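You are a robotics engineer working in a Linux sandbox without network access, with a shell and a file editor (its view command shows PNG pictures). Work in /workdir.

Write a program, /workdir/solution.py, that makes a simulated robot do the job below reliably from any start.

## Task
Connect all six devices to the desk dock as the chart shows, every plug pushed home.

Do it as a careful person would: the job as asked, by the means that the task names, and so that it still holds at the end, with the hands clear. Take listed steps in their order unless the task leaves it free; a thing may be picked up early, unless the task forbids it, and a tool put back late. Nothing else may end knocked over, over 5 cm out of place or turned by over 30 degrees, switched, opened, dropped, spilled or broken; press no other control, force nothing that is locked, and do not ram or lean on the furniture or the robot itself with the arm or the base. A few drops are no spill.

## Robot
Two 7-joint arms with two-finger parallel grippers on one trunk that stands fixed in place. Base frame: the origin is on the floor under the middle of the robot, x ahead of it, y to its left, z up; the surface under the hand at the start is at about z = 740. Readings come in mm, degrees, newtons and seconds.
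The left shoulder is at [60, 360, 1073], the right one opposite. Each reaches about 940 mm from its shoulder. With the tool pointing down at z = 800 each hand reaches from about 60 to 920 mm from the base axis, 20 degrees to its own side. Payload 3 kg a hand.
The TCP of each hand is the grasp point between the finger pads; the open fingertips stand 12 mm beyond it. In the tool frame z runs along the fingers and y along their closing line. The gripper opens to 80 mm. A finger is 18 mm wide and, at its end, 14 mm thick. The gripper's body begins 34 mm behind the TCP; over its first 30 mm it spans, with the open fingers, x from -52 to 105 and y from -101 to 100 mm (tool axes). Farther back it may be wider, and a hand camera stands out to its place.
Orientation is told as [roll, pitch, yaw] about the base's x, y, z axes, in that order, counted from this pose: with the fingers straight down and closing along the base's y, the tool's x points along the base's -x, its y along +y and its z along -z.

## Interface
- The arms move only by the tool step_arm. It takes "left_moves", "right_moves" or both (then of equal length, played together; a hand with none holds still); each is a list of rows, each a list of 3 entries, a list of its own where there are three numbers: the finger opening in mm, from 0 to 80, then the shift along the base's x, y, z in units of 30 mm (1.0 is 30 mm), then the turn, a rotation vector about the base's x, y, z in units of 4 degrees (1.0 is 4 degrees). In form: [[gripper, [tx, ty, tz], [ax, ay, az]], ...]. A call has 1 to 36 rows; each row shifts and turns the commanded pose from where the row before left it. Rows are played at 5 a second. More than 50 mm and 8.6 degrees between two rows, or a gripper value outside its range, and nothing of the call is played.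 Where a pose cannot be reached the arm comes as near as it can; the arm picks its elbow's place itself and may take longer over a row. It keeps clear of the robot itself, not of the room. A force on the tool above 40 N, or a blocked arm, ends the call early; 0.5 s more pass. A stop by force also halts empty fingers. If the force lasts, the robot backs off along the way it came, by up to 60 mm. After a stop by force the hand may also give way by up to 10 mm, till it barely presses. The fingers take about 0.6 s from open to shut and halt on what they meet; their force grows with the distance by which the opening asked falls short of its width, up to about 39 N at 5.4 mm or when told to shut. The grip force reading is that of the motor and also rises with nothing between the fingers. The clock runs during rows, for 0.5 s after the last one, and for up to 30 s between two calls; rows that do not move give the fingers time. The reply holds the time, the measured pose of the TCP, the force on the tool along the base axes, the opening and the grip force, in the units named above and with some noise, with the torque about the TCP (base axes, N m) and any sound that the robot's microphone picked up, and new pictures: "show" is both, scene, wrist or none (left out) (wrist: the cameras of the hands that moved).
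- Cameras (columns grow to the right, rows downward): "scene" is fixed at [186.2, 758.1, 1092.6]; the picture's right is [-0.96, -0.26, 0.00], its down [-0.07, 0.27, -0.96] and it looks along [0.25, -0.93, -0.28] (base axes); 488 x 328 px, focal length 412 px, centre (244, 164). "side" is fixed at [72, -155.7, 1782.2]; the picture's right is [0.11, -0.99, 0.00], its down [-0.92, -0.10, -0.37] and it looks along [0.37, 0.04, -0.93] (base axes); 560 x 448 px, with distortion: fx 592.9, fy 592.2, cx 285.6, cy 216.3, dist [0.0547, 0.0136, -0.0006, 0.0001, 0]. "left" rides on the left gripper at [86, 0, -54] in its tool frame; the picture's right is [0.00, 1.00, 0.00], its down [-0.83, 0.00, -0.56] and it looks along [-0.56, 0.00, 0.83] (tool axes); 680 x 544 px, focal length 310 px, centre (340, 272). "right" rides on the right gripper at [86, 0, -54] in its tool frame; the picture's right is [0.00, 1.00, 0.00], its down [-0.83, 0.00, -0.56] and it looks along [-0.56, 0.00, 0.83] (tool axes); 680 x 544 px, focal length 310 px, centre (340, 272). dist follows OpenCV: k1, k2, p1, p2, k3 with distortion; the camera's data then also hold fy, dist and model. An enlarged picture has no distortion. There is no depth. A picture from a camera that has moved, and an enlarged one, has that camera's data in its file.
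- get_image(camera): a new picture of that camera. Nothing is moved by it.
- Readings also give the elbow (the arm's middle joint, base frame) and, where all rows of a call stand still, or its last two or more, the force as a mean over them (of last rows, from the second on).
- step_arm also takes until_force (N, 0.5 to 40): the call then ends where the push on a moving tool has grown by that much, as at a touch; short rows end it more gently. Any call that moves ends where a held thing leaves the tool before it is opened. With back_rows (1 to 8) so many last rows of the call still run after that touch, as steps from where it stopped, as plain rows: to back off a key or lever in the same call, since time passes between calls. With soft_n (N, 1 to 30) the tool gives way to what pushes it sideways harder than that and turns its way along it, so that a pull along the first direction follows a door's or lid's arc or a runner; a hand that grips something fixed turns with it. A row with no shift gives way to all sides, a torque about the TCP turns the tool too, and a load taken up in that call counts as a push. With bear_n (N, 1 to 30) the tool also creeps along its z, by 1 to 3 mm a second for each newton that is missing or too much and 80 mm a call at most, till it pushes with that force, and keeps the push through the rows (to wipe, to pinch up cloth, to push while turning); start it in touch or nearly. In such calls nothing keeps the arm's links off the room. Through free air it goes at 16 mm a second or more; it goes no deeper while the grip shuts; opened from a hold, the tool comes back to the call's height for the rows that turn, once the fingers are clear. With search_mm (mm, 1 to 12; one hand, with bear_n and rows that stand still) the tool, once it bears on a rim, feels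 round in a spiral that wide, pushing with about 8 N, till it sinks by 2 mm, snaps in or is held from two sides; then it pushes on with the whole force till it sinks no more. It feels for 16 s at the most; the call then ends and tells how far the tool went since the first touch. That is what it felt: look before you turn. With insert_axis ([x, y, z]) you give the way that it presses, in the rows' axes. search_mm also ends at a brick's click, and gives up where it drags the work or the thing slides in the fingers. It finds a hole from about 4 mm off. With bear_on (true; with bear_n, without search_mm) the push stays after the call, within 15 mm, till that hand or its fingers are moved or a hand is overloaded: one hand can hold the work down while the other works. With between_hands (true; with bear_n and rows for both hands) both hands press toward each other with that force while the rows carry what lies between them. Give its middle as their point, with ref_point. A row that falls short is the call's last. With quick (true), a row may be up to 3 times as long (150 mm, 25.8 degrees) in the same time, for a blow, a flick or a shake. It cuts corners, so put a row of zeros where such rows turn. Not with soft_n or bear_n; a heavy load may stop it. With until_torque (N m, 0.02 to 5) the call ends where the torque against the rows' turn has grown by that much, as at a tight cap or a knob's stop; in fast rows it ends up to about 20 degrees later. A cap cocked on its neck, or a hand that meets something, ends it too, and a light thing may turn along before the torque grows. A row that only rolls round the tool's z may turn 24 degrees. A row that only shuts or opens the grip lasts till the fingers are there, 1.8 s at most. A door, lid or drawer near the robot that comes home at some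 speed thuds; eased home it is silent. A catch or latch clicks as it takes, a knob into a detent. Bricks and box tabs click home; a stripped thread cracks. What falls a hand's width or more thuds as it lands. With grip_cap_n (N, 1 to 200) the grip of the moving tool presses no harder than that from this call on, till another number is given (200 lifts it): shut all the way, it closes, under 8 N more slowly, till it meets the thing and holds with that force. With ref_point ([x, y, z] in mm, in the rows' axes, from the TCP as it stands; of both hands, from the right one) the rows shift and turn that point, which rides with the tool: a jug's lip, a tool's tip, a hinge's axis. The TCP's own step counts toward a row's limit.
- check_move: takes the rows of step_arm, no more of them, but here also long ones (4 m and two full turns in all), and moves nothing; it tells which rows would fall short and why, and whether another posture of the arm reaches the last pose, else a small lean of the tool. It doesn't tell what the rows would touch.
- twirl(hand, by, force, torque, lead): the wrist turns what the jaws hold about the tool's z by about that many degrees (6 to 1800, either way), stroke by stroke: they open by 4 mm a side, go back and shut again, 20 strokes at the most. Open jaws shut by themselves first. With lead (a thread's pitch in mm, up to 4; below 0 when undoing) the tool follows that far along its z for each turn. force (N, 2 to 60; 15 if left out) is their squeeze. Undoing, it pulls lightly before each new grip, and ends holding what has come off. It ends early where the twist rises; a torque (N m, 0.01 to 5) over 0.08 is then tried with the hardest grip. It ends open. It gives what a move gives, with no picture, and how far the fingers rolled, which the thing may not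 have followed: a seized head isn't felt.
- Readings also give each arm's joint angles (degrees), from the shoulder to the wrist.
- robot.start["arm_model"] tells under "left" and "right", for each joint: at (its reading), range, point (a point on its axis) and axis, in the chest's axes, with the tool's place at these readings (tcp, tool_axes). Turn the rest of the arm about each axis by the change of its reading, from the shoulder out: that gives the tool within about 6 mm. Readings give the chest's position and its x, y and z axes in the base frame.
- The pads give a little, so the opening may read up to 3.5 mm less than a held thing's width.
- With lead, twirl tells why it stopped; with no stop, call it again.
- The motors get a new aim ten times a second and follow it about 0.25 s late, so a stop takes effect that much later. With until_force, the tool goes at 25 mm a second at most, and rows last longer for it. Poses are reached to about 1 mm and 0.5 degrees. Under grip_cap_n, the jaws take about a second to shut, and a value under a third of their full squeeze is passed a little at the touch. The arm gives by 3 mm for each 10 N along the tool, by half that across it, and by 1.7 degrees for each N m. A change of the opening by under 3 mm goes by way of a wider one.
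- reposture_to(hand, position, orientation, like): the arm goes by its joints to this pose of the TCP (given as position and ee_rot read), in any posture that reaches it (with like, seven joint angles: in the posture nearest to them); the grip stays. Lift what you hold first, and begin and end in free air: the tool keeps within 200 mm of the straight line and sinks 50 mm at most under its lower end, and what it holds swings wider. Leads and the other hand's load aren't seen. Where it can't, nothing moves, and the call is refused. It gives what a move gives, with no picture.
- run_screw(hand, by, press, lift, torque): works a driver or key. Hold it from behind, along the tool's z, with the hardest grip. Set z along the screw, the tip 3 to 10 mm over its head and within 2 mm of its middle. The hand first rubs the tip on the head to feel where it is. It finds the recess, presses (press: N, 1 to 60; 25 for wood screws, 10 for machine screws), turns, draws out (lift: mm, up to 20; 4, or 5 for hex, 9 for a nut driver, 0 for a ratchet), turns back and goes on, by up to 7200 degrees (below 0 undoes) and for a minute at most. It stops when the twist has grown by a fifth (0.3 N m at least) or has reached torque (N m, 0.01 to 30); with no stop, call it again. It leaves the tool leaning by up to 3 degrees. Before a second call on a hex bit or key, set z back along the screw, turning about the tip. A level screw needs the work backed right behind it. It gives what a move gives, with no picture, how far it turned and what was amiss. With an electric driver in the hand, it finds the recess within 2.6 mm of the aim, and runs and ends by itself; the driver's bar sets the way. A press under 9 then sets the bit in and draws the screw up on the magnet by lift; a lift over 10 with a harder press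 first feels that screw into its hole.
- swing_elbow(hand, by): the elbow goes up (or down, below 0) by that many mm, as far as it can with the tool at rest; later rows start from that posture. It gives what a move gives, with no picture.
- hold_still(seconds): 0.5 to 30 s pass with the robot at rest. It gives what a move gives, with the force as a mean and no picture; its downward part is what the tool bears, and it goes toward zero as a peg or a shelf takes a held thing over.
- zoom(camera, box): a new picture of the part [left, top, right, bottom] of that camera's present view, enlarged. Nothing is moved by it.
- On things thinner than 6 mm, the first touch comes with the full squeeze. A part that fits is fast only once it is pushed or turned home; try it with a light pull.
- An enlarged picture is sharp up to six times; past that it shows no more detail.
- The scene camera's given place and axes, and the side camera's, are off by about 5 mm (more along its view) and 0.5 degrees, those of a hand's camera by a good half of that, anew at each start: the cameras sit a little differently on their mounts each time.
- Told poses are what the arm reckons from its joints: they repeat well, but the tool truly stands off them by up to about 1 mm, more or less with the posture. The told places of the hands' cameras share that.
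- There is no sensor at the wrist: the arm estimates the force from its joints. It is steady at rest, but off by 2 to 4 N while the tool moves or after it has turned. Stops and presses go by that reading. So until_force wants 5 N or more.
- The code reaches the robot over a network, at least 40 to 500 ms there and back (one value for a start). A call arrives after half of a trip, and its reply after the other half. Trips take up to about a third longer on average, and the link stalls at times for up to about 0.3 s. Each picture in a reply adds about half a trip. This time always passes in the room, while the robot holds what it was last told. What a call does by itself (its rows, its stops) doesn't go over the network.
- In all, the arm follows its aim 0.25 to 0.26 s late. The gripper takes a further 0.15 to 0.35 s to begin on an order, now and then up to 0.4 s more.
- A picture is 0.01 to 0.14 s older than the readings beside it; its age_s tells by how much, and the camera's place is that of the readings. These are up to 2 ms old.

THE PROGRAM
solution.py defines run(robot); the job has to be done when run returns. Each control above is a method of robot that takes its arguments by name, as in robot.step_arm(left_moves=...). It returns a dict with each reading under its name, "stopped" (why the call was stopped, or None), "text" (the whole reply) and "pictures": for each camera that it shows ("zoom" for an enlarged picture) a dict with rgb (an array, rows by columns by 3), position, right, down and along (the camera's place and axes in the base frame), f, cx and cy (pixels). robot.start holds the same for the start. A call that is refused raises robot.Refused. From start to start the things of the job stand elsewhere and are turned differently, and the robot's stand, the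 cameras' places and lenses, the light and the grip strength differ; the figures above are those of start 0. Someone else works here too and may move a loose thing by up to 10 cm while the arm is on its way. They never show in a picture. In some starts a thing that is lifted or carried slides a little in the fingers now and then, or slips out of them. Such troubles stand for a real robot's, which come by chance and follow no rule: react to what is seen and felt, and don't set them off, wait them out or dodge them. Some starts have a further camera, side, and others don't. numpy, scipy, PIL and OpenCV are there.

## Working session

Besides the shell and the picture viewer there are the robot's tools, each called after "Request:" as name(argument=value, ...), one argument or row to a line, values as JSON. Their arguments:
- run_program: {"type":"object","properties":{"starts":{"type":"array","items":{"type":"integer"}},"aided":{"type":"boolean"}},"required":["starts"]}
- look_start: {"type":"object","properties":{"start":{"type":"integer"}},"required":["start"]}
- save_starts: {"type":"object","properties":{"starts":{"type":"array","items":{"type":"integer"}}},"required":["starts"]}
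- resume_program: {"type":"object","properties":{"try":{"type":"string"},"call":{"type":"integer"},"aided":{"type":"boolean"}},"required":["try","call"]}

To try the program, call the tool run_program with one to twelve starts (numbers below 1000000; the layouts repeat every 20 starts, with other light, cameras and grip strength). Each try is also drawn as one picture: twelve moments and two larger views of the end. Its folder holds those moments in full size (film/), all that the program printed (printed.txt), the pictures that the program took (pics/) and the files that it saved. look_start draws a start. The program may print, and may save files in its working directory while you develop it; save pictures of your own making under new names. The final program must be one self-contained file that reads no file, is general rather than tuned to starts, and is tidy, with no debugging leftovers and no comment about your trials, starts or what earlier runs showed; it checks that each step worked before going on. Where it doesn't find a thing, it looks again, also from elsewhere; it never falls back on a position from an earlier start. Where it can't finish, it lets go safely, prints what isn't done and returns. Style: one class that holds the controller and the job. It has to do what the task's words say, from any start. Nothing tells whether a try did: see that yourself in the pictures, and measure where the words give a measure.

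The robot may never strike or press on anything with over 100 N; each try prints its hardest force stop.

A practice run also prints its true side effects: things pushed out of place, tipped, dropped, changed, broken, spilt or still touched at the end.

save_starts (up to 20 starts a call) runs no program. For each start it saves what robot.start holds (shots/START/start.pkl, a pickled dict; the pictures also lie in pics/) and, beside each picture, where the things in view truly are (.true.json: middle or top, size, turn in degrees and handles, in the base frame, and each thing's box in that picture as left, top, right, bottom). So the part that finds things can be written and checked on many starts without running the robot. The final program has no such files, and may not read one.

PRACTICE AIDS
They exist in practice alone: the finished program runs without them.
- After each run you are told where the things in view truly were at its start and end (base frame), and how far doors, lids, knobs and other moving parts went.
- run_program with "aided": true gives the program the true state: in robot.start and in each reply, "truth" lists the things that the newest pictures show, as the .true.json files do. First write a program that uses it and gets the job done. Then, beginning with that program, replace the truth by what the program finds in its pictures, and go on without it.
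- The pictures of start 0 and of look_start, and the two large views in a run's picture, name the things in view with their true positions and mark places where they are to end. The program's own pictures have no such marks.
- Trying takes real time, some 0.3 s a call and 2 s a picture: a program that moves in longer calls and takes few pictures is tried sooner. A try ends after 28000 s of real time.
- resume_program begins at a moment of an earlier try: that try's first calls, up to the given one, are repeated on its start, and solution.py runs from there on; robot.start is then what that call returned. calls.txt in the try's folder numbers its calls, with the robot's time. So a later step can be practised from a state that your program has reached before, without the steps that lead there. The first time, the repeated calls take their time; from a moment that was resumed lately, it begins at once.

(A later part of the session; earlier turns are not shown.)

```bash
cd /workdir/dev; wc -l p1.py p2.py; cat p1.py
```

```text
  599 p1.py
  752 p2.py
 1351 total
"""Connects six devices to a desk dock with two arms and their hand cameras.

Lengths are in mm, angles in degrees. A thing's pose is (x, y, yaw) of the middle of its front on
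the desk: for a device the face with the port, for a plug the end of its body that carries the tip.
A hand's pose is (position, rotation matrix); its lean is how far it tilts back toward the robot.
"""
import itertools
from contextlib import suppress
from types import SimpleNamespace as Thing

import cv2
import numpy as np
from scipy.optimize import linear_sum_assignment
from scipy.spatial import ConvexHull
from scipy.spatial.transform import Rotation

DESK = 740.
AHEAD, LEFT, UP = np.eye(3)
HANDS = {'left': 1, 'right': -1}

# Joint angles of an arm at rest, and at work with its elbow tucked in, away from the wall.
RESTING = (0, -44, 0, 146, 0, 78, 0)
TUCKED = (-55, -45, 80, 145, 50, 60, -20)

# Colours are tones: log brightness, redness and yellowness, counted from the grey of the fingers.
TONE = np.float32([[1 / 3, 1 / 3, 1 / 3], [1, -1, 0], [0, 1, -1]])
WOOD = Thing(tone=(-.95, .27, .38), spread=(.65, .06, .1))

# The chart: each lead, the device that it serves, its plug, the outline of its ports, and how far
# from them its loop lies when both ends are in.
LEADS = {
    'black': Thing(device='power bank', width=12, height=11, tip=9, port=(8., 8.), loop=145,
                   tone=(-1.65, .05, .04), spread=(.45, .06, .08)),
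    'blue': Thing(device='drive', width=16, height=11, tip=9, port=(14.6, 7.), loop=150,
                  tone=(-1.05, -.45, -.52), spread=(.5, .2, .2)),
    'yellow': Thing(device='router', width=16, height=14, tip=13, port=(14.4, 10.6), loop=190,
                    tone=(-.7, .21, 1.45), spread=(.5, .1, .38)),
    'white': Thing(device='projector', width=20, height=11, tip=9, port=(16.6, 7.), loop=195,
                   tone=(-.17, .05, .07), spread=(.3, .06, .08)),
    'red': Thing(device='microphone', width=12, height=11, tip=7, port=(10.9, 5.1), loop=140,
                 tone=(-1.3, 1.3, .17), spread=(.5, .3, .16)),
    'green': Thing(device='speaker', width=12, height=11, tip=14, port=(6., 6.), loop=140,
                   tone=(-1.2, -.58, .64), spread=(.5, .22, .2))}
BODY, BOOT = 28., 9.
PORT_HEIGHT, BAR_HEIGHT = 28., 10.5
MOST_TRIES, MOST_TROUBLES = 5, 30
SOCKETS = dict(zip(LEADS, (95., 57., 19., -19., -57., -95.)))

# Width, depth, height, tone of the top, and parts that stand out (x0, x1, y0, y1, z0, z1, radius).
DEVICES = {
    'dock': (236, 84, 62, (-1.05, .04, .03), []),
    'speaker': (70, 78, 116, (-.25, .29, .1), [(-4, 0, -28, 28, 48, 106, 1)]),
    'projector': (72, 92, 78, (-.15, .08, .19), [(-6, 0, -32, -2, 42, 72, 1)]),
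    'drive': (48, 97, 118, (-1.46, .05, .05), []),
    'power bank': (66, 84, 62, (-.5, .03, .03), []),
    'router': (72, 83, 132, (0, .04, .07), [(68, 76, 18, 26, 132, 198, 3), (68, 76, -26, -18, 132, 198, 3)]),
    'microphone': (66, 72, 54, (-1.7, .09, .09), [(14.5, 57.5, -21.5, 21.5, 80, 176, 21.4)])}

# The hand as convex parts in the tool frame; the y of a finger's parts counts from its pad.
FINGER = [np.array([(x, y, z) for x in (-9, 9) for y, z in ((0, 11.7), (14, 11.7), (0, -6), (14.5, -6))]),
          np.array([(x, y, z) for x in (-11, 11) for y, z in ((8, -7), (16, -7), (17, -36), (44, -29), (44, -36))])]
PALM = [np.array(list(itertools.product((-23, 23), (-101, 101), (-35, -100)))),
        np.array(list(itertools.product((-52, -23), (-15, 15), (-45, -82)))),
        np.array([(x, y, z) for y in (-22, 22) for x, z in ((88, -48), (105, -69), (85, -95), (23, -95), (23, -72))]),
        np.array(list(itertools.product((-50, 50), (-50, 50), (-100, -260))))]
CAMERA = np.array([86., 0., -54.])
PAD_EDGES = np.array([[[9, 9.6, 8.2], [9, 9.6, -5.9]], [[9, 8.45, -6.05], [-9, 8.45, -6.1]],
                      [[-9, 8.45, -5.7], [-9, .4, -5.55]], [[7.5, 9.7, 10.6], [7, .3, 10.6]]])
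PAD_MIDDLE = np.array([9., 4., -3.])
FINGER_GREY = np.array([(9, y, z) for y, z in ((12, 4), (12, 0), (12, -3), (15, -9), (18, -12), (21, -15))])


def heading(yaw):
    return np.array([np.cos(np.radians(yaw)), np.sin(np.radians(yaw)), 0.])


def tool_axes(roll, pitch, yaw):
    return Rotation.from_euler('xyz', [roll, pitch, yaw], degrees=True).as_matrix() * [-1, 1, -1]


def stance(position, lean, yaw=0.):
    return np.array(position, float), tool_axes(0, -lean, yaw)


def lean_of(pose):
    return np.degrees(np.arcsin(-pose[1][2, 0]))


def moved(pose, shift):
    return pose[0] + shift, pose[1]


def offset(start, goal):
    """The shift and the turn, as a rotation vector, that lead from one hand pose to another."""
    return goal[0] - start[0], Rotation.from_matrix(goal[1] @ start[1].T).as_rotvec(degrees=True)


def along(route):
    """Closely spaced hand poses along a route."""
    poses = [route[0]]
    for start, goal in zip(route, route[1:]):
        shift, turn = offset(start, goal)
        count = int(max(np.linalg.norm(shift) / 10, np.linalg.norm(turn) / 4)) + 1
        poses += [(start[0] + t * shift, Rotation.from_rotvec(t * turn, degrees=True).as_matrix() @ start[1])
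                  for t in np.arange(1, count + 1) / count]
    return poses


def holding(grip, pose, height, gap=0.):
    """The hand's pose that has the gripped thing at that pose and height, or gap short of it."""
    return stance(spot(pose, grip.ahead - gap, 0, height + grip.above), grip.lean, pose[2])


def placed(points, poses):
    """Points of a thing's own frame in the base frame, one set for each pose."""
    poses = np.atleast_2d(poses)
    c, s = np.cos(np.radians(poses[:, 2:])), np.sin(np.radians(poses[:, 2:]))
    x, y, z = np.reshape(points, (-1, 3)).T
    return np.stack([poses[:, :1] + c * x - s * y, poses[:, 1:2] + s * x + c * y, DESK + z + 0 * c], -1)


def spot(pose, x, y, z):
    return placed([x, y, z], pose)[0, 0]


def local(points, pose):
    return (points - [pose[0], pose[1], DESK]) @ np.array([heading(pose[2]), heading(pose[2] + 90), UP]).T


def block(x0, x1, y0, y1, z0, z1, radius):
    low, high = np.array([x0, y0, z0], float), np.array([x1, y1, z1], float)
    return Thing(middle=(low + high) / 2, half=(high - low) / 2, radius=radius)


def corners(box):
    return box.middle + box.half * np.array(list(itertools.product((-1, 1), repeat=3)))


def skin(box, pitch):
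    """Points spread over a rounded box."""
    grid = np.stack(np.meshgrid(*[np.linspace(-h, h, int(2 * h / pitch) + 2) for h in box.half]), -1)
    points = grid[(np.abs(grid) >= box.half - 1e-6).any(-1)]
    core = np.clip(points, box.radius - box.half, box.half - box.radius)
    return box.middle + core + box.radius * (points - core) / np.linalg.norm(points - core, axis=1, keepdims=True)


def outline(box, eye, count=8):
    """The silhouette of a rounded box as seen from eye: points and their outward normals."""
    core, points, normals = box.half - box.radius, [], []
    for k, sign in itertools.product(range(3), itertools.product((-1, 1), repeat=2)):
        across = [(k + 1) % 3, (k + 2) % 3]
        corner = box.middle[across] + core[across] * sign
        a, b = corner - eye[across]
        if core[k] >= 1 and a * b * sign[0] * sign[1] < 0:
            line, normal = np.zeros((2, count, 3))
            line[:, across], line[:, k] = corner, box.middle[k] + core[k] * np.linspace(-1, 1, count)
            normal[:, across] = np.abs([b, a]) * sign / np.hypot(a, b)
            points.append(line + box.radius * normal)
            normals.append(normal)
    return np.reshape(points, (-1, 3)), np.reshape(normals, (-1, 3))


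def project(view, points):
    q = (points - view.eye) @ view.axes.T
    return view.centre + view.f * q[..., :2] / np.maximum(q[..., 2:], 1.) - .5


def sample(image, pixels):
    return cv2.remap(image, pixels.astype(np.float32), None, cv2.INTER_LINEAR)


def softened(view, image, size, place):
    """The image blurred to suit details of that size in mm at that place."""
    return cv2.GaussianBlur(image, (0, 0), max(.6 * size * view.f / np.linalg.norm(view.eye - place), .3))


def visible(view, points, things, margin=0.):
    """Which points are in the picture and behind neither the hand nor one of the things."""
    seen = sample(view.clear, project(view, points)) > .99
    for thing in things:
        start = local(view.eye, thing.pose)
        way = local(points, thing.pose) - start + 1e-6
        for box in thing.boxes:
            a, b = ((box.middle + side * (box.half + margin) - start) / way for side in (-1, 1))
            near, far = np.minimum(a, b).max(-1), np.maximum(a, b).min(-1)
            seen &= ~((near < far) & (near < .99) & (far > 0))
    return seen


def likeness(tones, tone, spread):
    return np.exp(-.5 * (((tones - np.float32(tone)) / np.float32(spread)) ** 2).sum(-1))


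def level(area, height, cell):
    x, y = np.mgrid[area[0]:area[1]:cell, area[2]:area[3]:cell]
    return np.stack([x, y, np.full_like(x, DESK + height)], -1)


def climb(score, start, steps, reach=2, rounds=2):
    """Maximises a score, which takes many candidates at once, on ever finer grids."""
    grid = np.array(list(itertools.product(*[range(-reach, reach + 1) if step else [0] for step in steps])))
    grid, best = grid[np.argsort(np.abs(grid).sum(1), kind='stable')], np.array(start, float)
    for k in range(rounds):
        tried = best + grid * np.array(steps) / 2 ** k
        values = score(tried)
        best = tried[np.argmax(values)]
    return best, values.max()


def encloses(colour, other):
    """Whether one lead's loop lies round the other's."""
    return SOCKETS[other] / SOCKETS[colour] > 1


def on_finger(points, side, opening):
    return (points + LEFT * opening / 2) * [1, side, 1]


class DockJob:
    def __init__(self, robot):
        self.robot, self.state = robot, robot.start
        self.opening = dict.fromkeys(HANDS, 80.)
        self.load = dict.fromkeys(HANDS)
        self.mount, self.grey = {}, {}
        self.height_error = dict.fromkeys(HANDS, 0.)
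        self.troubles = 0
        self.finger_planes, self.palm_planes = ([np.unique(ConvexHull(part).equations.round(4), axis=0)
                                                 for part in parts] for parts in (FINGER, PALM))
        self.devices = {name: self.new_device(name) for name in DEVICES}
        self.dock = self.devices['dock']
        self.rail = self.middle = None
        self.stops, self.suspects = [], []
        self.ports = [Thing(colour=colour, device=device, offset=place, side=np.sign(socket),
                            filled=False, firm=False, tries=0)
                      for colour, socket in SOCKETS.items()
                      for device, place in ((self.dock, socket), (self.devices[LEADS[colour].device], 0.))
                      if device.name != 'power bank']
        self.plugs, self.missed, self.drawn_at = [], set(), []
        self.cables = np.zeros((0, 3))

    # ------------------------------------------------------------------ the things on the desk

    @staticmethod
    def new_device(name):
        width, depth, height, tone, parts = DEVICES[name]
        boxes = [block(0, depth, -width / 2, width / 2, 0, height, 4.)] + [block(*part) for part in parts]
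        return Thing(name=name, width=width, depth=depth, height=height, tone=tone, boxes=boxes, pose=None,
                     seated=False, skin=np.vstack([skin(box, 5.) for box in boxes]))

    @staticmethod
    def new_plug(colour, pose, axis=None):
        lead = LEADS[colour]
        w, h = lead.width / 2, lead.height / 2
        z = h if axis is None else axis
        boxes = [block(-BODY, 0, -w, w, z - h, z + h, 1.8), block(-BODY - BOOT, -BODY, -3.5, 3.5, z - 3.5, z + 3.5, 1),
                 block(0, lead.tip, 3 - w, w - 3, z - 3, z + 3, 1)]
        return Thing(colour=colour, lead=lead, pose=np.array(pose, float), axis=z, boxes=boxes, quality=0.,
                     skin=np.vstack([skin(box, 3.) for box in boxes]))

    @staticmethod
    def port_pose(port):
        return np.r_[spot(port.device.pose, 0, port.offset, 0)[:2], port.device.pose[2]]

    def standing(self, but=None):
        return [device for device in self.devices.values() if device.pose is not None and device is not but]

    def plugged(self, *but):
        return [self.new_plug(port.colour, self.port_pose(port), PORT_HEIGHT) for port in self.ports
                if port.filled and not any(port is other for other in but)]

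    def intrusion(self, colour, plug, margin):
        """How near a loose plug comes to lying under another lead, or within a loop that its own must go round."""
        device = self.devices[LEADS[colour].device]
        if colour == plug.colour or device.pose is None:
            return 0.
        x, y = self.dock.pose[0], self.dock.pose[1] + SOCKETS[colour]
        turn = np.linspace(0, np.pi, 20)
        bow = np.c_[x - 85 - (LEADS[colour].loop - 85) * np.sin(turn), y + (device.pose[1] - y) * np.sin(turn / 2) ** 2]
        loop = np.float32([(x + 60, y), *bow, (x + 60, device.pose[1])])
        inside = np.array([cv2.pointPolygonTest(loop, spot(plug.pose, -back, 0, 0)[:2].tolist(), True)
                           for back in (0, BODY / 2, BODY)])
        return max(margin + (-np.abs(inside) if encloses(colour, plug.colour) else inside).max(), 0.)

    def obstacles(self, *but):
        """Points on everything that the hand has to keep clear of."""
        things = [thing for thing in self.standing() + self.plugs + self.plugged(*but)
                  if not any(thing is other for other in but)]
        clouds = [placed(thing.skin, thing.pose)[0] for thing in things]
        if self.rail is not None:
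            across, height = (a.reshape(-1, 1) for a in np.mgrid[-220:221:10, 0:281:8])
            chart = across * LEFT + height * UP + (16 + .58 * height) * AHEAD
            rail = skin(block(0, 9, -460, 460, 40, 50, 1), 8.)
            clouds.append(np.vstack([chart, rail]) + [self.rail, self.middle, DESK])
        return np.vstack(clouds + [np.zeros((0, 3))])

    def clearance(self, poses, opening, cloud, load=None):
        """For each pose, how far the hand and what it holds stay from the cloud, 30 mm at most."""
        rooms = []
        for position, axes in poses:
            near = (cloud[np.abs(cloud - position - 30 * UP).max(1) < 220] - position) @ axes
            folded = np.c_[near[:, 0], np.abs(near[:, 1]) - opening / 2, near[:, 2]]
            parts = [(folded, p) for p in self.finger_planes] + [(near, p) for p in self.palm_planes]
            rooms.append(min((planes[:, :3] @ points.T + planes[:, 3:]).max(0).min(initial=30.)
                             for points, planes in parts + ([(near, load.planes)] if load else [])))
        return np.array(rooms)

    @staticmethod
    def as_load(thing, pose):
        """A thing's hull in the frame of a hand at that pose."""
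        points = (placed([corners(box) for box in thing.boxes], thing.pose)[0] - pose[0]) @ pose[1]
        return Thing(thing=thing, corners=points, planes=np.unique(ConvexHull(points).equations.round(4), axis=0))
< truncated lines 315-364 >
...* [1, -1]
            points.append(line[:-1])
            inward += [normal * np.sign(normal @ (pixels[-1] - pixels[0])) / np.linalg.norm(normal)] * 8
        points, inward = np.vstack(points), np.array(inward)
        swing = np.radians(np.cross((tcp - view.eye) / np.linalg.norm(tcp - view.eye), points - tcp))
        weights, error = np.tile(np.repeat([1, 1, .5, .5], 8), 2), np.zeros(4)
        for gap, steps, reach, rounds in ((3., (1.5, 1.5, 1.5, 0), 7, 1), (1., (.4, .4, .4, .2), 2, 4)):
            soft = cv2.GaussianBlur(brightness, (0, 0), gap * .6)

            def score(errors):
                pixels = project(view, points - errors[:, None, :3] @ axes.T - errors[:, None, 3:] * swing)
                return (sample(soft, pixels - gap * inward) - sample(soft, pixels + gap * inward)) @ weights
            error, _ = climb(score, error, steps, reach, rounds)
        return error

    @staticmethod
    def share(view, colour):
        """For each pixel, how surely it shows that lead, or the desk, rather than something else."""
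        if view.shares is None:
            odds = {name: likeness(view.tones, kind.tone, kind.spread) ** .5 for name, kind in {**LEADS, 'wood': WOOD}.items()}
            total = sum(odds.values()) + .03
            view.shares = {name: odd / total for name, odd in odds.items()}
        return view.shares[colour]

    # ------------------------------------------------------------------ finding devices

    def fit_device(self, views, device, pose, gaps):
        """Moves the device's outline onto the edges in the pictures; gives its pose and the contrast."""
        others, quality = self.standing(device) + self.plugged(), 0.
        if self.rail is not None:
            others.append(Thing(pose=(self.rail, self.middle, 0), boxes=[block(4, 9, -449, 449, 0, 50, 0)]))
        boxes = [box for box in device.boxes if box.half.min() > 10]
        for gap in gaps:
            seen = []
            for view in views:
                soft = softened(view, view.tones, gap, spot(pose, 0, 0, device.height / 2)) * np.float32([1, 2, 2])
                for box in boxes:
                    points, normals = outline(box, local(view.eye, pose), 10)
                    own = Thing(pose=pose, boxes=[other for other in boxes if other is not box])
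                    use = visible(view, placed(points, pose), others + [own])[0]
                    if use.sum() >= 5:
                        seen.append((view, soft, (points - gap * normals)[use], (points + gap * normals)[use]))
            if not seen:
                return pose, 0.

            def score(poses):
                steps = [sample(soft, project(view, placed(inner, poses))) - sample(soft, project(view, placed(outer, poses)))
                         for view, soft, inner, outer in seen]
                return np.sqrt(np.linalg.norm(np.hstack(steps), axis=-1)).mean(1)
            pose, quality = climb(score, pose, np.array([.8, .8, 80 / max(device.width, device.depth)]) * gap)
        return pose, quality

    def find_device(self, views, device, least=.63):
        """Searches the desk for a top of the device's colour and size; tells whether there is one."""
        cell, others = 3., self.standing(device)
        area = (400, 1000, -700, 650) if self.rail is None else (self.rail - 290, self.rail + 240, self.middle - 600, self.middle + 560)
        plane, votes, count = level(area, device.height, cell), 0., .3
        for view in views:
            seen = visible(view, plane, others)
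            votes = votes + seen * likeness(sample(view.tones, project(view, plane)), device.tone, (.4, .07, .08))
            count = count + seen
        chart = (votes / count).astype(np.float32)
        if self.rail is not None:
            chart[(plane[..., 0] > self.rail + 10) & (np.abs(plane[..., 1] - self.middle) < 200)] = 0
        for other in others:
            q = local(plane, other.pose)
            chart[(np.abs(q[..., 0] - other.depth / 2) < other.depth / 2) & (np.abs(q[..., 1]) < other.width / 2)] = 0
        reach = int(np.hypot(device.depth, device.width) / 2 / cell) + 6
        around, yaws, fits = level(np.array([-reach, reach + .5] * 2) * cell, 0, cell), np.arange(-48, 49, 6.), []
        for yaw in yaws:
            out = (np.abs(local(around, (0, 0, yaw))[..., :2]) - [device.depth / 2, device.width / 2]).max(-1)
            inside, ring = out < -cell / 2, (out > cell) & (out < 15)
            fits.append(cv2.filter2D(chart, -1, np.float32(inside / inside.sum() - ring / ring.sum()), borderType=cv2.BORDER_CONSTANT))
        fits, tried = np.array(fits), []
        for _ in range(4):
            k, i, j = np.unravel_index(np.argmax(fits), fits.shape)
            if tried and fits[k, i, j] < .7 * tried[0][2]:
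                break
            pose = np.r_[plane[i, j, :2] - heading(yaws[k])[:2] * device.depth / 2, yaws[k]]
            tried.append((*self.fit_device(views, device, pose, (5, 3, 1.5, 1)), fits[k, i, j]))
            fits[max(k - 2, 0):k + 3, max(i - 5, 0):i + 6, max(j - 5, 0):j + 6] = 0
        pose, contrast, match = max(tried, key=lambda t: t[1] + .4 * t[2])
        self.note('found', device.name, pose, round(contrast, 2), round(match, 2))  #D
        if contrast + .4 * match < least or match < .1:
            return False
        device.pose, device.seated = pose, False
        return True

    def confirm(self, views, device):
        """Tells whether the device stands about where it is thought to, and puts its pose right."""
        if device.pose is None:
            return False
        pose, quality = self.fit_device(views, device, device.pose, (4, 2.5, 1.5, 1))
        change = np.abs(pose - device.pose).max()
        self.note('confirm', device.name, device.pose, '->', pose, round(quality, 2))  #D
        if quality < .48 or change > 10:
            return False
        if change > 4 or not device.seated:
            device.pose, device.seated = pose, False
        return True

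    def find_port(self, view, port, reach):
        """How far to the left of and above its supposed place the port is seen, and how clearly."""
        pose, half = self.port_pose(port), np.array(LEADS[port.colour].port) / 2
        if half[0] == half[1]:
            normals = np.array([heading(a)[:2] for a in range(0, 360, 15)])
            rim = normals * half
        else:
            along = np.linspace(-.6, .6, 6)
            rim = np.array([p for s in (-1, 1) for t in along for p in ((s, t), (t, s))])
            normals, rim = np.trunc(rim), rim * half
        rim, hole = (np.c_[np.zeros(len(rim)), rim - inset * normals + [0, PORT_HEIGHT]] for inset in (.3, 1.5))
        soft = softened(view, np.ascontiguousarray(view.tones[..., 0]), .3, spot(pose, 0, 0, PORT_HEIGHT))

        def score(shifts):
            shifts = shifts[:, :1, None] * heading(pose[2] + 90) + shifts[:, 1:, None] * UP
            a, b = (project(view, placed(points, pose) + shifts) for points in (rim, hole))
            seen = sample(view.clear, a) > .99
            return (seen * np.tanh(3 * (sample(soft, a) - sample(soft, b)))).sum(1) / np.maximum(seen.sum(1), 12)
        grid = np.mgrid[-reach:reach + .01:.4, -7:8.01:.4].reshape(2, -1).T
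        return climb(score, grid[np.argmax(score(grid))], (.15, .15), 2, 1)

    # ------------------------------------------------------------------ finding plugs

    def plug_score(self, views, plug, things, gap):
        """A batched score of poses near the plug's: its colour inside the outline and on the lead, not beyond."""
        axis, terms = plug.boxes[0].middle[2], []
        tail = np.array([(-BODY - d, 0, axis - d / 12) for d in (3, 6, 9, 12, 16, 20)])
        beyond = np.array([(plug.lead.tip + d, 0, axis - d / 12) for d in (2, 5, 8, 11, 14, 17)])
        if axis == PORT_HEIGHT:
            beyond = tail + np.outer([9, -9] * 3, LEFT)
        for view, soft in views:
            points, normals = outline(plug.boxes[0], local(view.eye, plug.pose), 6)
            inner, outer = np.vstack([points - gap * normals, tail]), np.vstack([points + gap * normals, beyond])
            weight = np.r_[np.ones(len(points)), np.full(len(tail), .6)]
            terms.append((view, soft, inner, outer, weight * visible(view, placed(inner, plug.pose), things)[0], weight.sum()))
        total = max(sum(term[4].sum() for term in terms), .8 * terms[0][5])

        def score(poses):
            return sum((sample(soft, project(view, placed(inner, poses))) - sample(soft, project(view, placed(outer, poses)))) @ weight
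                       for view, soft, inner, outer, weight, _ in terms) / total
        return score

    def fit_plug(self, views, plug, things, gaps):
        for gap in gaps:
            soft = [(view, softened(view, self.share(view, plug.colour), gap * .6, spot(plug.pose, 0, 0, 0))) for view in views]
            plug.pose, plug.quality = climb(self.plug_score(soft, plug, things, gap), plug.pose, np.array([.7, .6, 2]) * gap)
        return plug

    def find_plugs(self, views, colour, plane, chart):
        """The loose plugs that explain the blobs in a colour's chart of the desk."""
        things, found = self.standing() + self.plugged(), []
        blobs = cv2.GaussianBlur(cv2.morphologyEx(chart, cv2.MORPH_OPEN, np.ones((5, 5), np.uint8)), (0, 0), 4)
        for _ in range(5):
            i, j = np.unravel_index(np.argmax(blobs), blobs.shape)
            if blobs[i, j] < .1:
                break
            place = plane[i, j]
            blobs[np.linalg.norm(plane - place, axis=-1) < 20] = 0
            near = [view for view in views if visible(view, place[None, None], things)[0, 0]] or views
            near = sorted(near, key=lambda view: np.linalg.norm(view.eye - place))[:2]
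            soft = [(view, softened(view, self.share(view, colour), 1.5, place)) for view in near]
            plug, tried = self.new_plug(colour, (0, 0, 0)), []
            for yaw in range(-105, 106, 15):
                plug.pose = np.r_[place[:2] + heading(yaw)[:2] * BODY / 2, yaw]
                tried.append(climb(self.plug_score(soft, plug, things, 2.5), plug.pose, (2.5, 2.5, 0), 3, 1))
            plug.pose = max(tried, key=lambda t: t[1])[0]
            found.append(self.fit_plug(near, plug, things, (2.5, 1.5, 1)))
            plug.quality = self.plug_score(soft, plug, things, 2.5)(plug.pose[None])[0]
        return found

    def covered(self, view, plug):
        """Whether something lies over a plug, so that part of its top doesn't show its colour."""
        edge = plug.lead.width / 2 - 2
        top = placed([(-back, y, plug.lead.height) for back in range(2, 27, 2) for y in np.linspace(-edge, edge, 7)], plug.pose)
        off = sample(self.share(view, plug.colour), project(view, top)) < .3
        return (off & visible(view, top, self.standing() + self.plugged())).mean() > .15

    @staticmethod
    def entangled(view):
        """Whether another lead lies on top of the held plug, between the fingers."""
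        (tcp, axes), (corner, beside, ahead) = view.pose, view.load.corners[[1, 3, 5]]
        top = np.array([[corner + s * (ahead - corner) + t * (beside - corner) for s in np.linspace(.1, .85, 16)]
                        for t in np.linspace(.15, .85, 7)])
        tones = sample(view.tones, project(view, tcp + top @ axes.T))
        return any((likeness(tones, lead.tone, lead.spread) > .25).mean() > .25
                   for colour, lead in LEADS.items() if colour != view.load.thing.colour)

    def trace(self, view, plug):
        """Poses along a plug's end of its lead, the nearest first."""
        place, plugs = spot(plug.pose, -BODY / 2, 0, 0), self.plugs + self.plugged()
        plane = level(np.repeat(place[:2], 2) + [-170, 40, -170, 170], 3, 1.5)
        own = sample(softened(view, self.share(view, plug.colour), 1.5, place), project(view, plane)) > .55
        points = plane[own & visible(view, plane, self.standing() + plugs, 3.)][:, :2]
        other = next((end for end in plugs if end.colour == plug.colour and end is not plug), self.devices[plug.lead.device])
        apart, poses = np.linalg.norm(points - place[:2], axis=1), []
        for point in points[np.argsort(apart)]:
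            if other.pose is not None and np.linalg.norm(point - other.pose[:2]) < np.linalg.norm(point - place[:2]):
                continue
            near = points[np.linalg.norm(points - point, axis=1) < 9]
            if len(near) > 16 and all(np.linalg.norm(near.mean(0) - pose[:2]) > 8 for pose in poses):
                spread, axes = np.linalg.eigh(np.cov(near.T))
                if spread[1] > 4 * spread[0]:
                    poses.append(np.r_[near.mean(0), (np.degrees(np.arctan2(*axes[::-1, 1])) + 90) % 180 - 90])
        return poses

    def loose(self, colour):
        return [plug for plug in self.plugs if plug.colour == colour]

    def open_ports(self, colour):
        return [port for port in self.ports if port.colour == colour and not port.filled]

    def scan(self, views, area, least=.33):
        """Brings the loose plugs and the cables in an area of the desk up to date."""
        things, plane, plugs = self.standing() + self.plugged(), level(area, 6, 1.5), []
        weights = [visible(view, plane, things, 2.) * (100 / np.linalg.norm(plane - view.eye, axis=-1)) ** 6 for view in views]
        pixels, total = [project(view, plane) for view in views], sum(weights)

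        def chart(colour):
            votes = sum(weight * sample(self.share(view, colour), p) for view, weight, p in zip(views, weights, pixels))
            return np.float32(votes / (total + 1e-12))

        def in_sight(plug):
            points = placed(corners(plug.boxes[0]), plug.pose)
            inside = (points[..., :2] > area[::2]).all() and (points[..., :2] < area[1::2]).all()
            return inside and any(visible(view, points, things).all() for view in views)
        for colour in LEADS:
            wanted, kept = len(self.open_ports(colour)), []
            found = self.find_plugs(views, colour, plane, chart(colour)) if wanted else []
            self.note('  cand', colour, *[f'{p.pose.round()}{p.quality:.2f}' for p in found]) if found else 0  #D
            found = sorted((plug for plug in found if plug.quality > least), key=lambda plug: -plug.quality)
            for plug in found + [plug for plug in self.loose(colour) if not in_sight(plug)]:
                middle = spot(plug.pose, -BODY / 2, 0, 0)
                if all(np.linalg.norm(middle - spot(other.pose, -BODY / 2, 0, 0)) > 18 for other in kept):
                    kept.append(plug)
            plugs += sorted(kept, key=lambda plug: -plug.quality)[:wanted]
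        self.plugs = plugs
        bare = np.all([visible(view, plane, plugs, 2.) | (weight < total / 2) for view, weight in zip(views, weights)], 0)
        self.cables = plane[(chart('wood') < .3) & (total > 0) & bare] - 1.5 * UP
```

```bash
cd /workdir/dev; sed -n 1,380p p2.py
```

```text
    # ------------------------------------------------------------------ moving

    def call(self, control, **arguments):
        """Works a control of the robot, and listens for a plug being pulled out."""
        reply = getattr(self.robot, control)(**arguments)
        if 'pop' in str(reply.get('heard')):
            self.suspect_near()
            for port in self.ports:
                port.firm = False
        return reply

    def pose(self, hand):
        return self.state[hand + '_position'] + self.height_error[hand] * UP, tool_axes(*self.state[hand + '_ee_rot'])

    def width(self, hand):
        return self.state[hand + '_gripper_width']

    def tucked(self, hand):
        return self.state[hand + '_joint angles'][4] > 12

    def rows(self, hand, poses, pace):
        """Rows that take the hand through the poses, with a pause at each."""
        rows, opening = [], float(self.opening[hand])
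        for start, goal in zip([self.pose(hand), *poses], poses):
            shift, turn = offset(start, goal)
            count = int(max(np.linalg.norm(shift) / pace, np.linalg.norm(turn) / 7)) + 1
            rows += [[opening, (shift / count / 30).tolist(), (turn / count / 4).tolist()]] * count
            rows.append([opening, [0, 0, 0], [0, 0, 0]])
        return rows

    def move(self, hand, *poses, pace=40., **options):
        """Moves through the poses; tells whether that went without a stop."""
        rows = self.rows(hand, poses, pace)
        for first in range(0, len(rows), 36):
            self.state = self.call('step_arm', **{hand + '_moves': rows[first:first + 36]}, **options)
            if self.state['stopped']:
                return False
        return True

    def shift(self, hand, shift, **options):
        return self.move(hand, moved(self.pose(hand), shift), **options)

    def reach(self, hand, *poses, pace=40., within=4.):
        """Moves through the poses in free air and makes sure that the hand is at the last."""
        for route in (poses, poses[-1:], poses[-1:]):
            if not self.move(hand, *route, pace=pace):
                self.suspect_near()
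                raise RuntimeError(f"the {hand} hand was stopped: {self.state['stopped']}")
            miss = max(np.linalg.norm(part) for part in offset(self.pose(hand), poses[-1]))
            if miss < within or miss > 25:
                break
        if miss > 4:
            raise RuntimeError(f'the {hand} hand falls short')

    def suspect_near(self):
        """The hand at work has met something: the devices beside it may have been shifted."""
        place = min((self.pose(hand)[0] for hand in HANDS), key=lambda position: position[2])[:2]
        self.suspects = [device for device in self.standing() if np.linalg.norm(device.pose[:2] - place) < 190]

    def set_fingers(self, hand, opening):
        self.opening[hand] = opening
        self.shift(hand, 0)

    def let_go(self, hand, opening, way):
        """Opens the fingers and draws them back along their length."""
        self.set_fingers(hand, opening)
        self.load[hand] = None
        self.shift(hand, -way * self.pose(hand)[1][:, 2], pace=15.)

    def travel(self, hand, goal, *but):
        """Goes to a pose by the shortest way that keeps clear of things."""
        start, cloud, load = self.pose(hand), self.obstacles(*but), self.load[hand]
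        opening = max(self.width(hand), self.opening[hand])
        ends = self.clearance([start, goal], opening, cloud, load)
        routes = [[start, *[(np.r_[p[0] - back, p[1], max(p[2], DESK + height)], axes) for p, axes in (start, goal)], goal]
                  for height in ((0, 75, 110) if load else (0, 110, 160, 220, 270)) for back in (0, 25, 60, 120)]
        routes.sort(key=lambda route: sum(np.linalg.norm(b[0] - a[0]) for a, b in zip(route, route[1:])))
        best = None
        for route in routes:
            route = [start] + [b for a, b in zip(route, route[1:]) if np.linalg.norm(b[0] - a[0]) > 0 or b[1] is not a[1]]
            poses = along(route)
            apart = [np.linalg.norm([p - end[0] for p, _ in poses], axis=1) for end in (start, goal)]
            needed = np.minimum(12, np.minimum(ends[0] + apart[0] / 6, ends[1] + apart[1] / 6) - 1.5)
            lack = (needed - self.clearance(poses, opening, cloud, load)).max()
            if best is None or lack < best[0]:
                best = lack, route
            if lack <= 0:
                break
        self.note('travel', hand, [r[0].round().tolist() for r in best[1][1:]], 'lean', round(lean_of(goal)), 'lack', round(best[0], 1), 'ends', ends.round(1))  #D
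        if best[0] > 6:
            raise RuntimeError(f'no free way for the {hand} hand')
        self.reach(hand, *best[1][1:], pace=25. if load else 45.)

    def reposture(self, hand, position, joints):
        """Rises well above the desk, and goes by the joints to that place and posture."""
        x, y, z = self.pose(hand)[0]
        if z < DESK + 245:
            try:
                self.travel(hand, stance((np.clip(x, 420, 480), y, DESK + 260), 0))
            except RuntimeError:
                self.shift(hand, [-20, 0, 120], pace=15.)
        self.state = self.call('reposture_to', hand=hand, position=list(position), orientation=[0, 0, 0], like=list(joints))
        if self.state['stopped']:
            raise RuntimeError(f"the {hand} arm was stopped: {self.state['stopped']}")

    def park(self, hand):
        rest = (380, 410 * HANDS[hand], 1150)
        if np.linalg.norm(self.pose(hand)[0] - rest) > 20:
            self.reposture(hand, rest, RESTING)

    def take_over(self, side):
        """Gives the hand of that side, ready for work, while the other gets out of its way."""
        hand, other = ('left', 'right') if side > 0 else ('right', 'left')
        self.park(other)
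        if not self.tucked(hand) or self.state[hand + '_joint angles'][4] > 150:
            self.reposture(hand, (430, 260 * HANDS[hand], 1020), TUCKED)
        return hand

    def vantage(self, place, yaw, lean, back, height):
        """A roomy pose that has the camera so far behind and above a place, or else farther off."""
        cloud = self.obstacles()
        for extra in range(0, 300, 15):
            eye, axes = stance(place - (back + .7 * extra) * heading(yaw) + (height + extra) * UP, lean, yaw)
            pose = eye - axes @ CAMERA, axes
            if self.clearance([pose], 80, cloud)[0] > 18:
                break
        return pose

    # ------------------------------------------------------------------ surveying

    def look_with_both(self, x, middle, spread, z, lean):
        for hand in HANDS:
            if self.pose(hand)[0][2] < DESK + 235 or self.tucked(hand):
                self.park(hand)
        self.opening = dict.fromkeys(HANDS, 80.)
        rows = {hand: self.rows(hand, [stance((x, middle + side * spread, z), lean)], 45.) for hand, side in HANDS.items()}
        count = max(map(len, rows.values()))
        moves = {hand + '_moves': own + own[-1:] * (count - len(own)) for hand, own in rows.items()}
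        self.state = self.call('step_arm', **moves)
        return [self.look(hand) for hand in HANDS]

    def survey(self):
        """Finds the dock, the devices and the plugs, from further places as long as a device is missing."""
        views = self.look_with_both(440, -35, 265, 990, -20) + self.look_with_both(620, -35, 265, 1060, -15)
        for x, spread in ((520, 200), (380, 200), (680, 330), (None, None)):
            if self.confirm(views, self.dock) or self.find_device(views, self.dock, .55):
                break
            if x is None:
                raise RuntimeError('the dock is not to be seen')
            views += self.look_with_both(x, -35, spread, 1080, -10)
        if self.rail is None:
            self.rail, self.middle = self.dock.pose[0] + self.dock.depth + 8, self.dock.pose[1]
        others = [device for device in self.devices.values() if device is not self.dock]
        for back, spread, lean, least in ((-10, 320, -10, .65), (120, 400, 0, .63), (40, 220, -10, .6), (200, 300, 0, .55)):
            views += self.look_with_both(min(self.rail - back, 740), self.middle, spread, 1060, lean)
            others = [device for device in others if not self.confirm(views, device)]
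            others = [device for device in others if not self.find_device(views, device, least)]
            self.note('devices', *[f'{d.name}{d.pose}' for d in self.devices.values()], 'missing', [d.name for d in others])  #D
            if not others:
                break
        self.scan(views, self.desk_area())
        self.note('plugs', *[f'{p.colour}{p.pose.round()}{p.quality:.2f}' for p in self.plugs])  #D

    def desk_area(self):
        return np.array([self.rail - 390, self.rail, self.middle - 590, self.middle + 540])

    def search_plugs(self, hand, colour):
        """Looks over the hand's half of the desk, from further places as long as a plug is missing."""
        for back, across in ((200, 200), (230, 0), (170, 380), (280, 150), (140, 100)):
            if len(self.loose(colour)) == len(self.open_ports(colour)):
                return
            self.take_over(HANDS[hand])
            self.opening[hand] = 80.
            self.travel(hand, stance((max(self.rail - back, 380), self.middle + HANDS[hand] * across, DESK + 235), -10))
            self.scan([self.look(hand)], self.desk_area())

    def locate(self, device):
        """Looks at a device from close by, and searches for it if it isn't where it was; gives the hand."""
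        for attempt in range(3):
            if device.pose is not None:
                hand = self.take_over(1 if device is self.dock else device.pose[1] - self.middle)
                self.opening[hand] = 80.
                back = 110 if device.pose[0] > self.rail else 170
                self.travel(hand, self.vantage(spot(device.pose, 0, 0, 0), 0, 6, back, device.height + 120))
                views = [self.look(hand)]
                if self.confirm(views, device):
                    return hand
                if not attempt and self.find_device(views, device):
                    continue
            self.survey()
        raise RuntimeError(f'the {device.name} is not to be seen')

    # ------------------------------------------------------------------ setting the devices against the rail

    def push_pose(self, device, lean, face):
        """The hand's pose with its fingertips at a face that stands square at that x."""
        tips = 11.7 * np.sin(np.radians(lean)) + 9 * np.cos(np.radians(lean))
        return stance((face - tips, device.pose[1], DESK + (55 if device is self.dock else 45)), lean)

    def plan_push(self, device, opening, first):
        """The x to which the hand can push the device's face from first on, and the least lean for that."""
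        flush, cloud = self.rail - device.depth, self.obstacles(device)
        own = placed(device.skin[device.skin[:, 2] > 75], (flush, device.pose[1], 0))[0]
        faces, plans = np.linspace(first - 14, flush, 25), [(0, 0)]
        for lean in (14, 32, 43):
            poses = [self.push_pose(device, lean, face) for face in faces]
            if self.clearance(poses[-1:], opening, own)[0] > 3:
                free = np.cumprod(self.clearance(poses, opening, cloud) > 3).sum()
                plans.append((faces[free - 1] if free else 0, lean))
        self.note('push plans', device.name, round(flush, 1), np.round(plans).tolist())  #D
        return max(plans, key=lambda plan: min(plan[0], flush - self.slack(device)))

    @staticmethod
    def slack(device):
        """The power bank takes no plug, so it only has to be out of the way."""
        return 18 if device.name == 'power bank' else 0

    def seat(self, device):
        """Pushes a device square against the rail, which then takes the push of its plug."""
        face, slack, device.seated = None, self.slack(device), False
        for tolerance in range(5, 12):
            hand = self.locate(device)
            skew = np.radians(abs(device.pose[2])) * max(device.width, device.depth) / 2
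            if face is not None and max(abs(device.pose[0] - face), 2.4 * skew) < tolerance:
                self.place_rail(face + device.depth - 2)
                if self.rail - device.depth - face < tolerance:
                    device.pose, device.seated = np.array([face, device.pose[1], 0.]), True
                    return
            if device.pose[0] > self.rail:
                self.fetch(hand, device)
            elif slack and self.rail - device.depth - device.pose[0] < slack + 3:
                device.seated = True
                return
            else:
                face = self.push(hand, device)
                if face is None:
                    return
        raise RuntimeError(f'the {device.name} does not come to stand against the rail')

    def place_rail(self, stop):
        """The rail stands at the farthest x to which the back of a device has been pushed."""
        if stop > self.rail + 2:
            for device in self.standing():
                device.seated = False
        self.stops.append(stop)
        self.rail = max(self.stops)

    def push(self, hand, device):
        """One push with both fingertips; gives the x at which the face stopped, None if there is no room."""
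        flush, yaw, opening = self.rail - device.depth, device.pose[2], min(device.width - 40, 62)
        first = min(device.pose[0] - device.width / 2 * abs(np.sin(np.radians(yaw))), flush)
        farthest, lean = self.plan_push(device, opening, first)
        if farthest < min(first + 6, flush):
            return None
        self.opening[hand] = opening
        self.travel(hand, moved(self.push_pose(device, lean, first - 14), -2 * UP))
        beyond = 50 if device is self.dock else 5 if farthest == flush else 0
        self.shove(hand, (farthest + beyond - first + 14) * AHEAD)
        for drag in range(4):
            face = self.pose(hand)[0][0] - self.push_pose(device, lean, 0)[0][0]
            self.note('pushed', device.name, 'short', round(flush - face, 1), self.state[hand + '_wrist_force'], bool(self.state['stopped']))  #D
            if beyond != 5 or flush - face < 2 or abs(yaw) < 3 or drag == 3:
                break
            # Wedged on a rear corner: draw the front sideways, round that corner.
            across = np.sign(yaw) * min(flush - face, 10) * device.depth / device.width
            self.shift(hand, (flush + 2 - face) * AHEAD + across * LEFT, pace=2., until_force=16)
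            device.pose[1] = self.pose(hand)[0][1]
        self.shift(hand, -25 * AHEAD, pace=15.)
        device.pose = np.array([face, device.pose[1], 0.])
        return face

    def shove(self, hand, way):
        """Pushes, rising a little so as not to pin the thing down, and on after a stop while that gains ground."""
        goal = moved(self.pose(hand), way + min(.07 * way[0], 6) * UP)
        for _ in range(6):
            before = self.pose(hand)[0][0]
            if self.move(hand, goal, pace=2.5, until_force=16) or self.pose(hand)[0][0] < before + 2.5:
                return
            if self.pose(hand)[0][0] > goal[0][0] - 7:
                return

    def plan_carry(self, device):
        """A grip from above and a free place before the rail, for a device that stands behind it."""
        box, side = [box for box in device.boxes if box.half.min() > 10][-1], np.sign(device.pose[1] - self.middle)
        whole, fixed = self.obstacles(*self.plugs), self.obstacles(device, *self.plugs)
        places = [np.array([self.rail - device.depth - gap, self.middle + side * across, 0.])
                  for gap in (8, 30, 55, 80) for across in range(150, 411, 6)]
        best = None
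        for lean, short in itertools.product((12, 0, 24, -10), (4, 12, 20)):
            grip = Thing(lean=lean, ahead=box.middle[0] - short * (box.half[0] > 25), above=box.middle[2] + box.half[2] - 21)
            grasp = holding(grip, device.pose, 0)
            room = self.clearance(along([moved(grasp, 50 * UP), grasp]), 80, whole).min()
            load = self.as_load(device, grasp)
            for place in places if room > 1 else []:
                cost = (self.rail - place[0]) / 2 + abs(place[1] - device.pose[1]) / 8 + abs(lean - 12) + short ** 2 / 10 + 40 / room
                if best is None or cost < best[0] - 1:
                    down = holding(grip, place, 0)
                    seated = holding(grip, (self.rail - device.depth - 20, *place[1:]), 0)
                    flank = fixed[(fixed[:, 2] < DESK + 40)]
                    free = min(self.clearance([down, moved(down, 40 * UP)], 80, fixed).min() + 10,
                               self.clearance([down, seated], 0, flank, load).min())
                    cost += 6 * max(24 - free, 0)
                    if free > 12 and (best is None or cost < best[0]):
                        best = cost, grip, place
        if best is None:
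            raise RuntimeError(f'no way to carry the {device.name}')
        return best[1:]

    def fetch(self, hand, device):
        """Lifts a device over the rail and sets it down before it."""
        grip, place = self.plan_carry(device)
        self.note('carry', grip, place)  #D
        ground = np.array([place[0] - 45, self.rail, place[1] - device.width / 2 - 20, place[1] + device.width / 2 + 20])
        for plug in list(self.plugs):
            points = placed(plug.skin, plug.pose)[0, :, :2]
            if ((points > ground[::2]) & (points < ground[1::2])).all(1).any():
                self.clear_away(hand, plug, ground[0] - 25)
        self.opening[hand] = 80.
        self.travel(hand, holding(grip, device.pose, 65))
        if not self.confirm([self.look(hand)], device):
            return
        grasp, down, cloud = holding(grip, device.pose, 0), holding(grip, place, 0), self.obstacles(device)
        load = self.as_load(device, grasp)
        routes = [[moved(pose, height * UP) for pose in (grasp, *via, down)] for height in (68, 80, 95, 130, 146, 190)
                  for via in ([], [(np.r_[grasp[0][0], down[0][1:]], down[1])], [(np.r_[grasp[0][0] + 15, down[0][1:]], down[1])])]
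        route = next((route for route in routes if self.clearance(along(route), 80, cloud, load).min() > 9), routes[-1])
        self.reach(hand, moved(grasp, 42 * UP), within=1.)
        if self.move(hand, grasp, pace=5., until_force=8):
            self.set_fingers(hand, 0)
            self.note('route', [r[0].round().tolist() for r in route], self.width(hand))  #D
            if 30 < self.width(hand) < device.width + 3:
                if self.move(hand, *route, moved(down, 22 * UP), pace=18.):
                    device.pose = place
                elif self.width(hand) > 30:
                    down = grasp
                    self.move(hand, (np.r_[self.pose(hand)[0][:2], route[0][0][2] + 15], self.pose(hand)[1]),
                              moved(route[0], 15 * UP), moved(grasp, 35 * UP), pace=12.)
                if self.width(hand) > 30:
                    self.move(hand, moved(down, -2 * UP), pace=2., until_force=7)
        self.let_go(hand, 80, 50)

    # ------------------------------------------------------------------ picking plugs up and laying them down

    def plan_grip(self, plug, port):
        """The best grip with which the hand fits at the plug and, if one is given, at the port."""
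        cloud, width, best = self.obstacles(plug, port), plug.lead.width, None
        hanging = [(-BODY - BOOT - d, 0, PORT_HEIGHT - d / 4) for d in range(0, 60, 3)]
        cables = np.vstack([self.cables] + [placed(hanging, other.pose)[0] for other in self.plugged(port)])
        cables = cables[np.linalg.norm(cables - spot(plug.pose, -BODY, 0, 0), axis=1) < 55]
        q = local(cables, plug.pose)
        cables = cables[(np.abs(q[:, 1]) > 6) | (q[:, 0] > -BODY) | (q[:, 2] > 6)]
        for lean, back in itertools.product((6, 14, 22, 28, 32, 36), (12, 16, 20, 24, 26, 28)):
            if lean > 14 and abs(plug.pose[2]) > 48:
                continue
            tips = 12 * np.cos(np.radians(lean)) + 9 * np.sin(np.radians(lean))
            grip = Thing(lean=lean, ahead=-back, above=tips + 1.6 - plug.lead.height / 2, width=width)
            cost = abs(lean - 12) / 4 + abs(back - 15 - lean / 5) / 2
            if port:
                room = self.clearance([holding(grip, self.port_pose(port), PORT_HEIGHT)], width + 2, cloud)[0]
                cost += 20 / min(room, 6) if room > 1.5 else np.inf
            grasp = holding(grip, plug.pose, plug.axis)
            for gap in (7, 4.5, 2.5) if best is None or cost < best[0] else ():
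                room = self.clearance([grasp, moved(grasp, 15 * UP)], width + 2 * gap, cloud).min()
                crossed = min(self.clearance([grasp], opening, cables)[0] for opening in (0, width + 2 * gap)) < 0
                total = cost + 8 / gap + (12 / min(room, 6) if room > 1 else np.inf) + 6 * crossed
                if total < (best[0] if best else np.inf):
                    best = total, Thing(**vars(grip), opening=width + 2 * gap)

    def plan_draw(self, view, plug):
        """Where to grip a plug's lead and where to draw it to, so that the plug comes to lie in the open."""
        cloud, best = self.obstacles(plug), None
        leads = sum(self.share(view, colour) for colour in LEADS)
        bare, lone = (np.float32(softened(view, chart, 1.5, spot(plug.pose, 0, 0, 0)) < .45)
                      for chart in (leads, leads - self.share(view, plug.colour)))

        def crowding(chart, pose, *area):
            return 1 - sample(chart, project(view, placed(level(area, 4 - DESK, 2.), pose))).mean()
        lanes = [self.port_pose(port)[1] for port in self.open_ports(plug.colour) if port.device.pose is not None]
```

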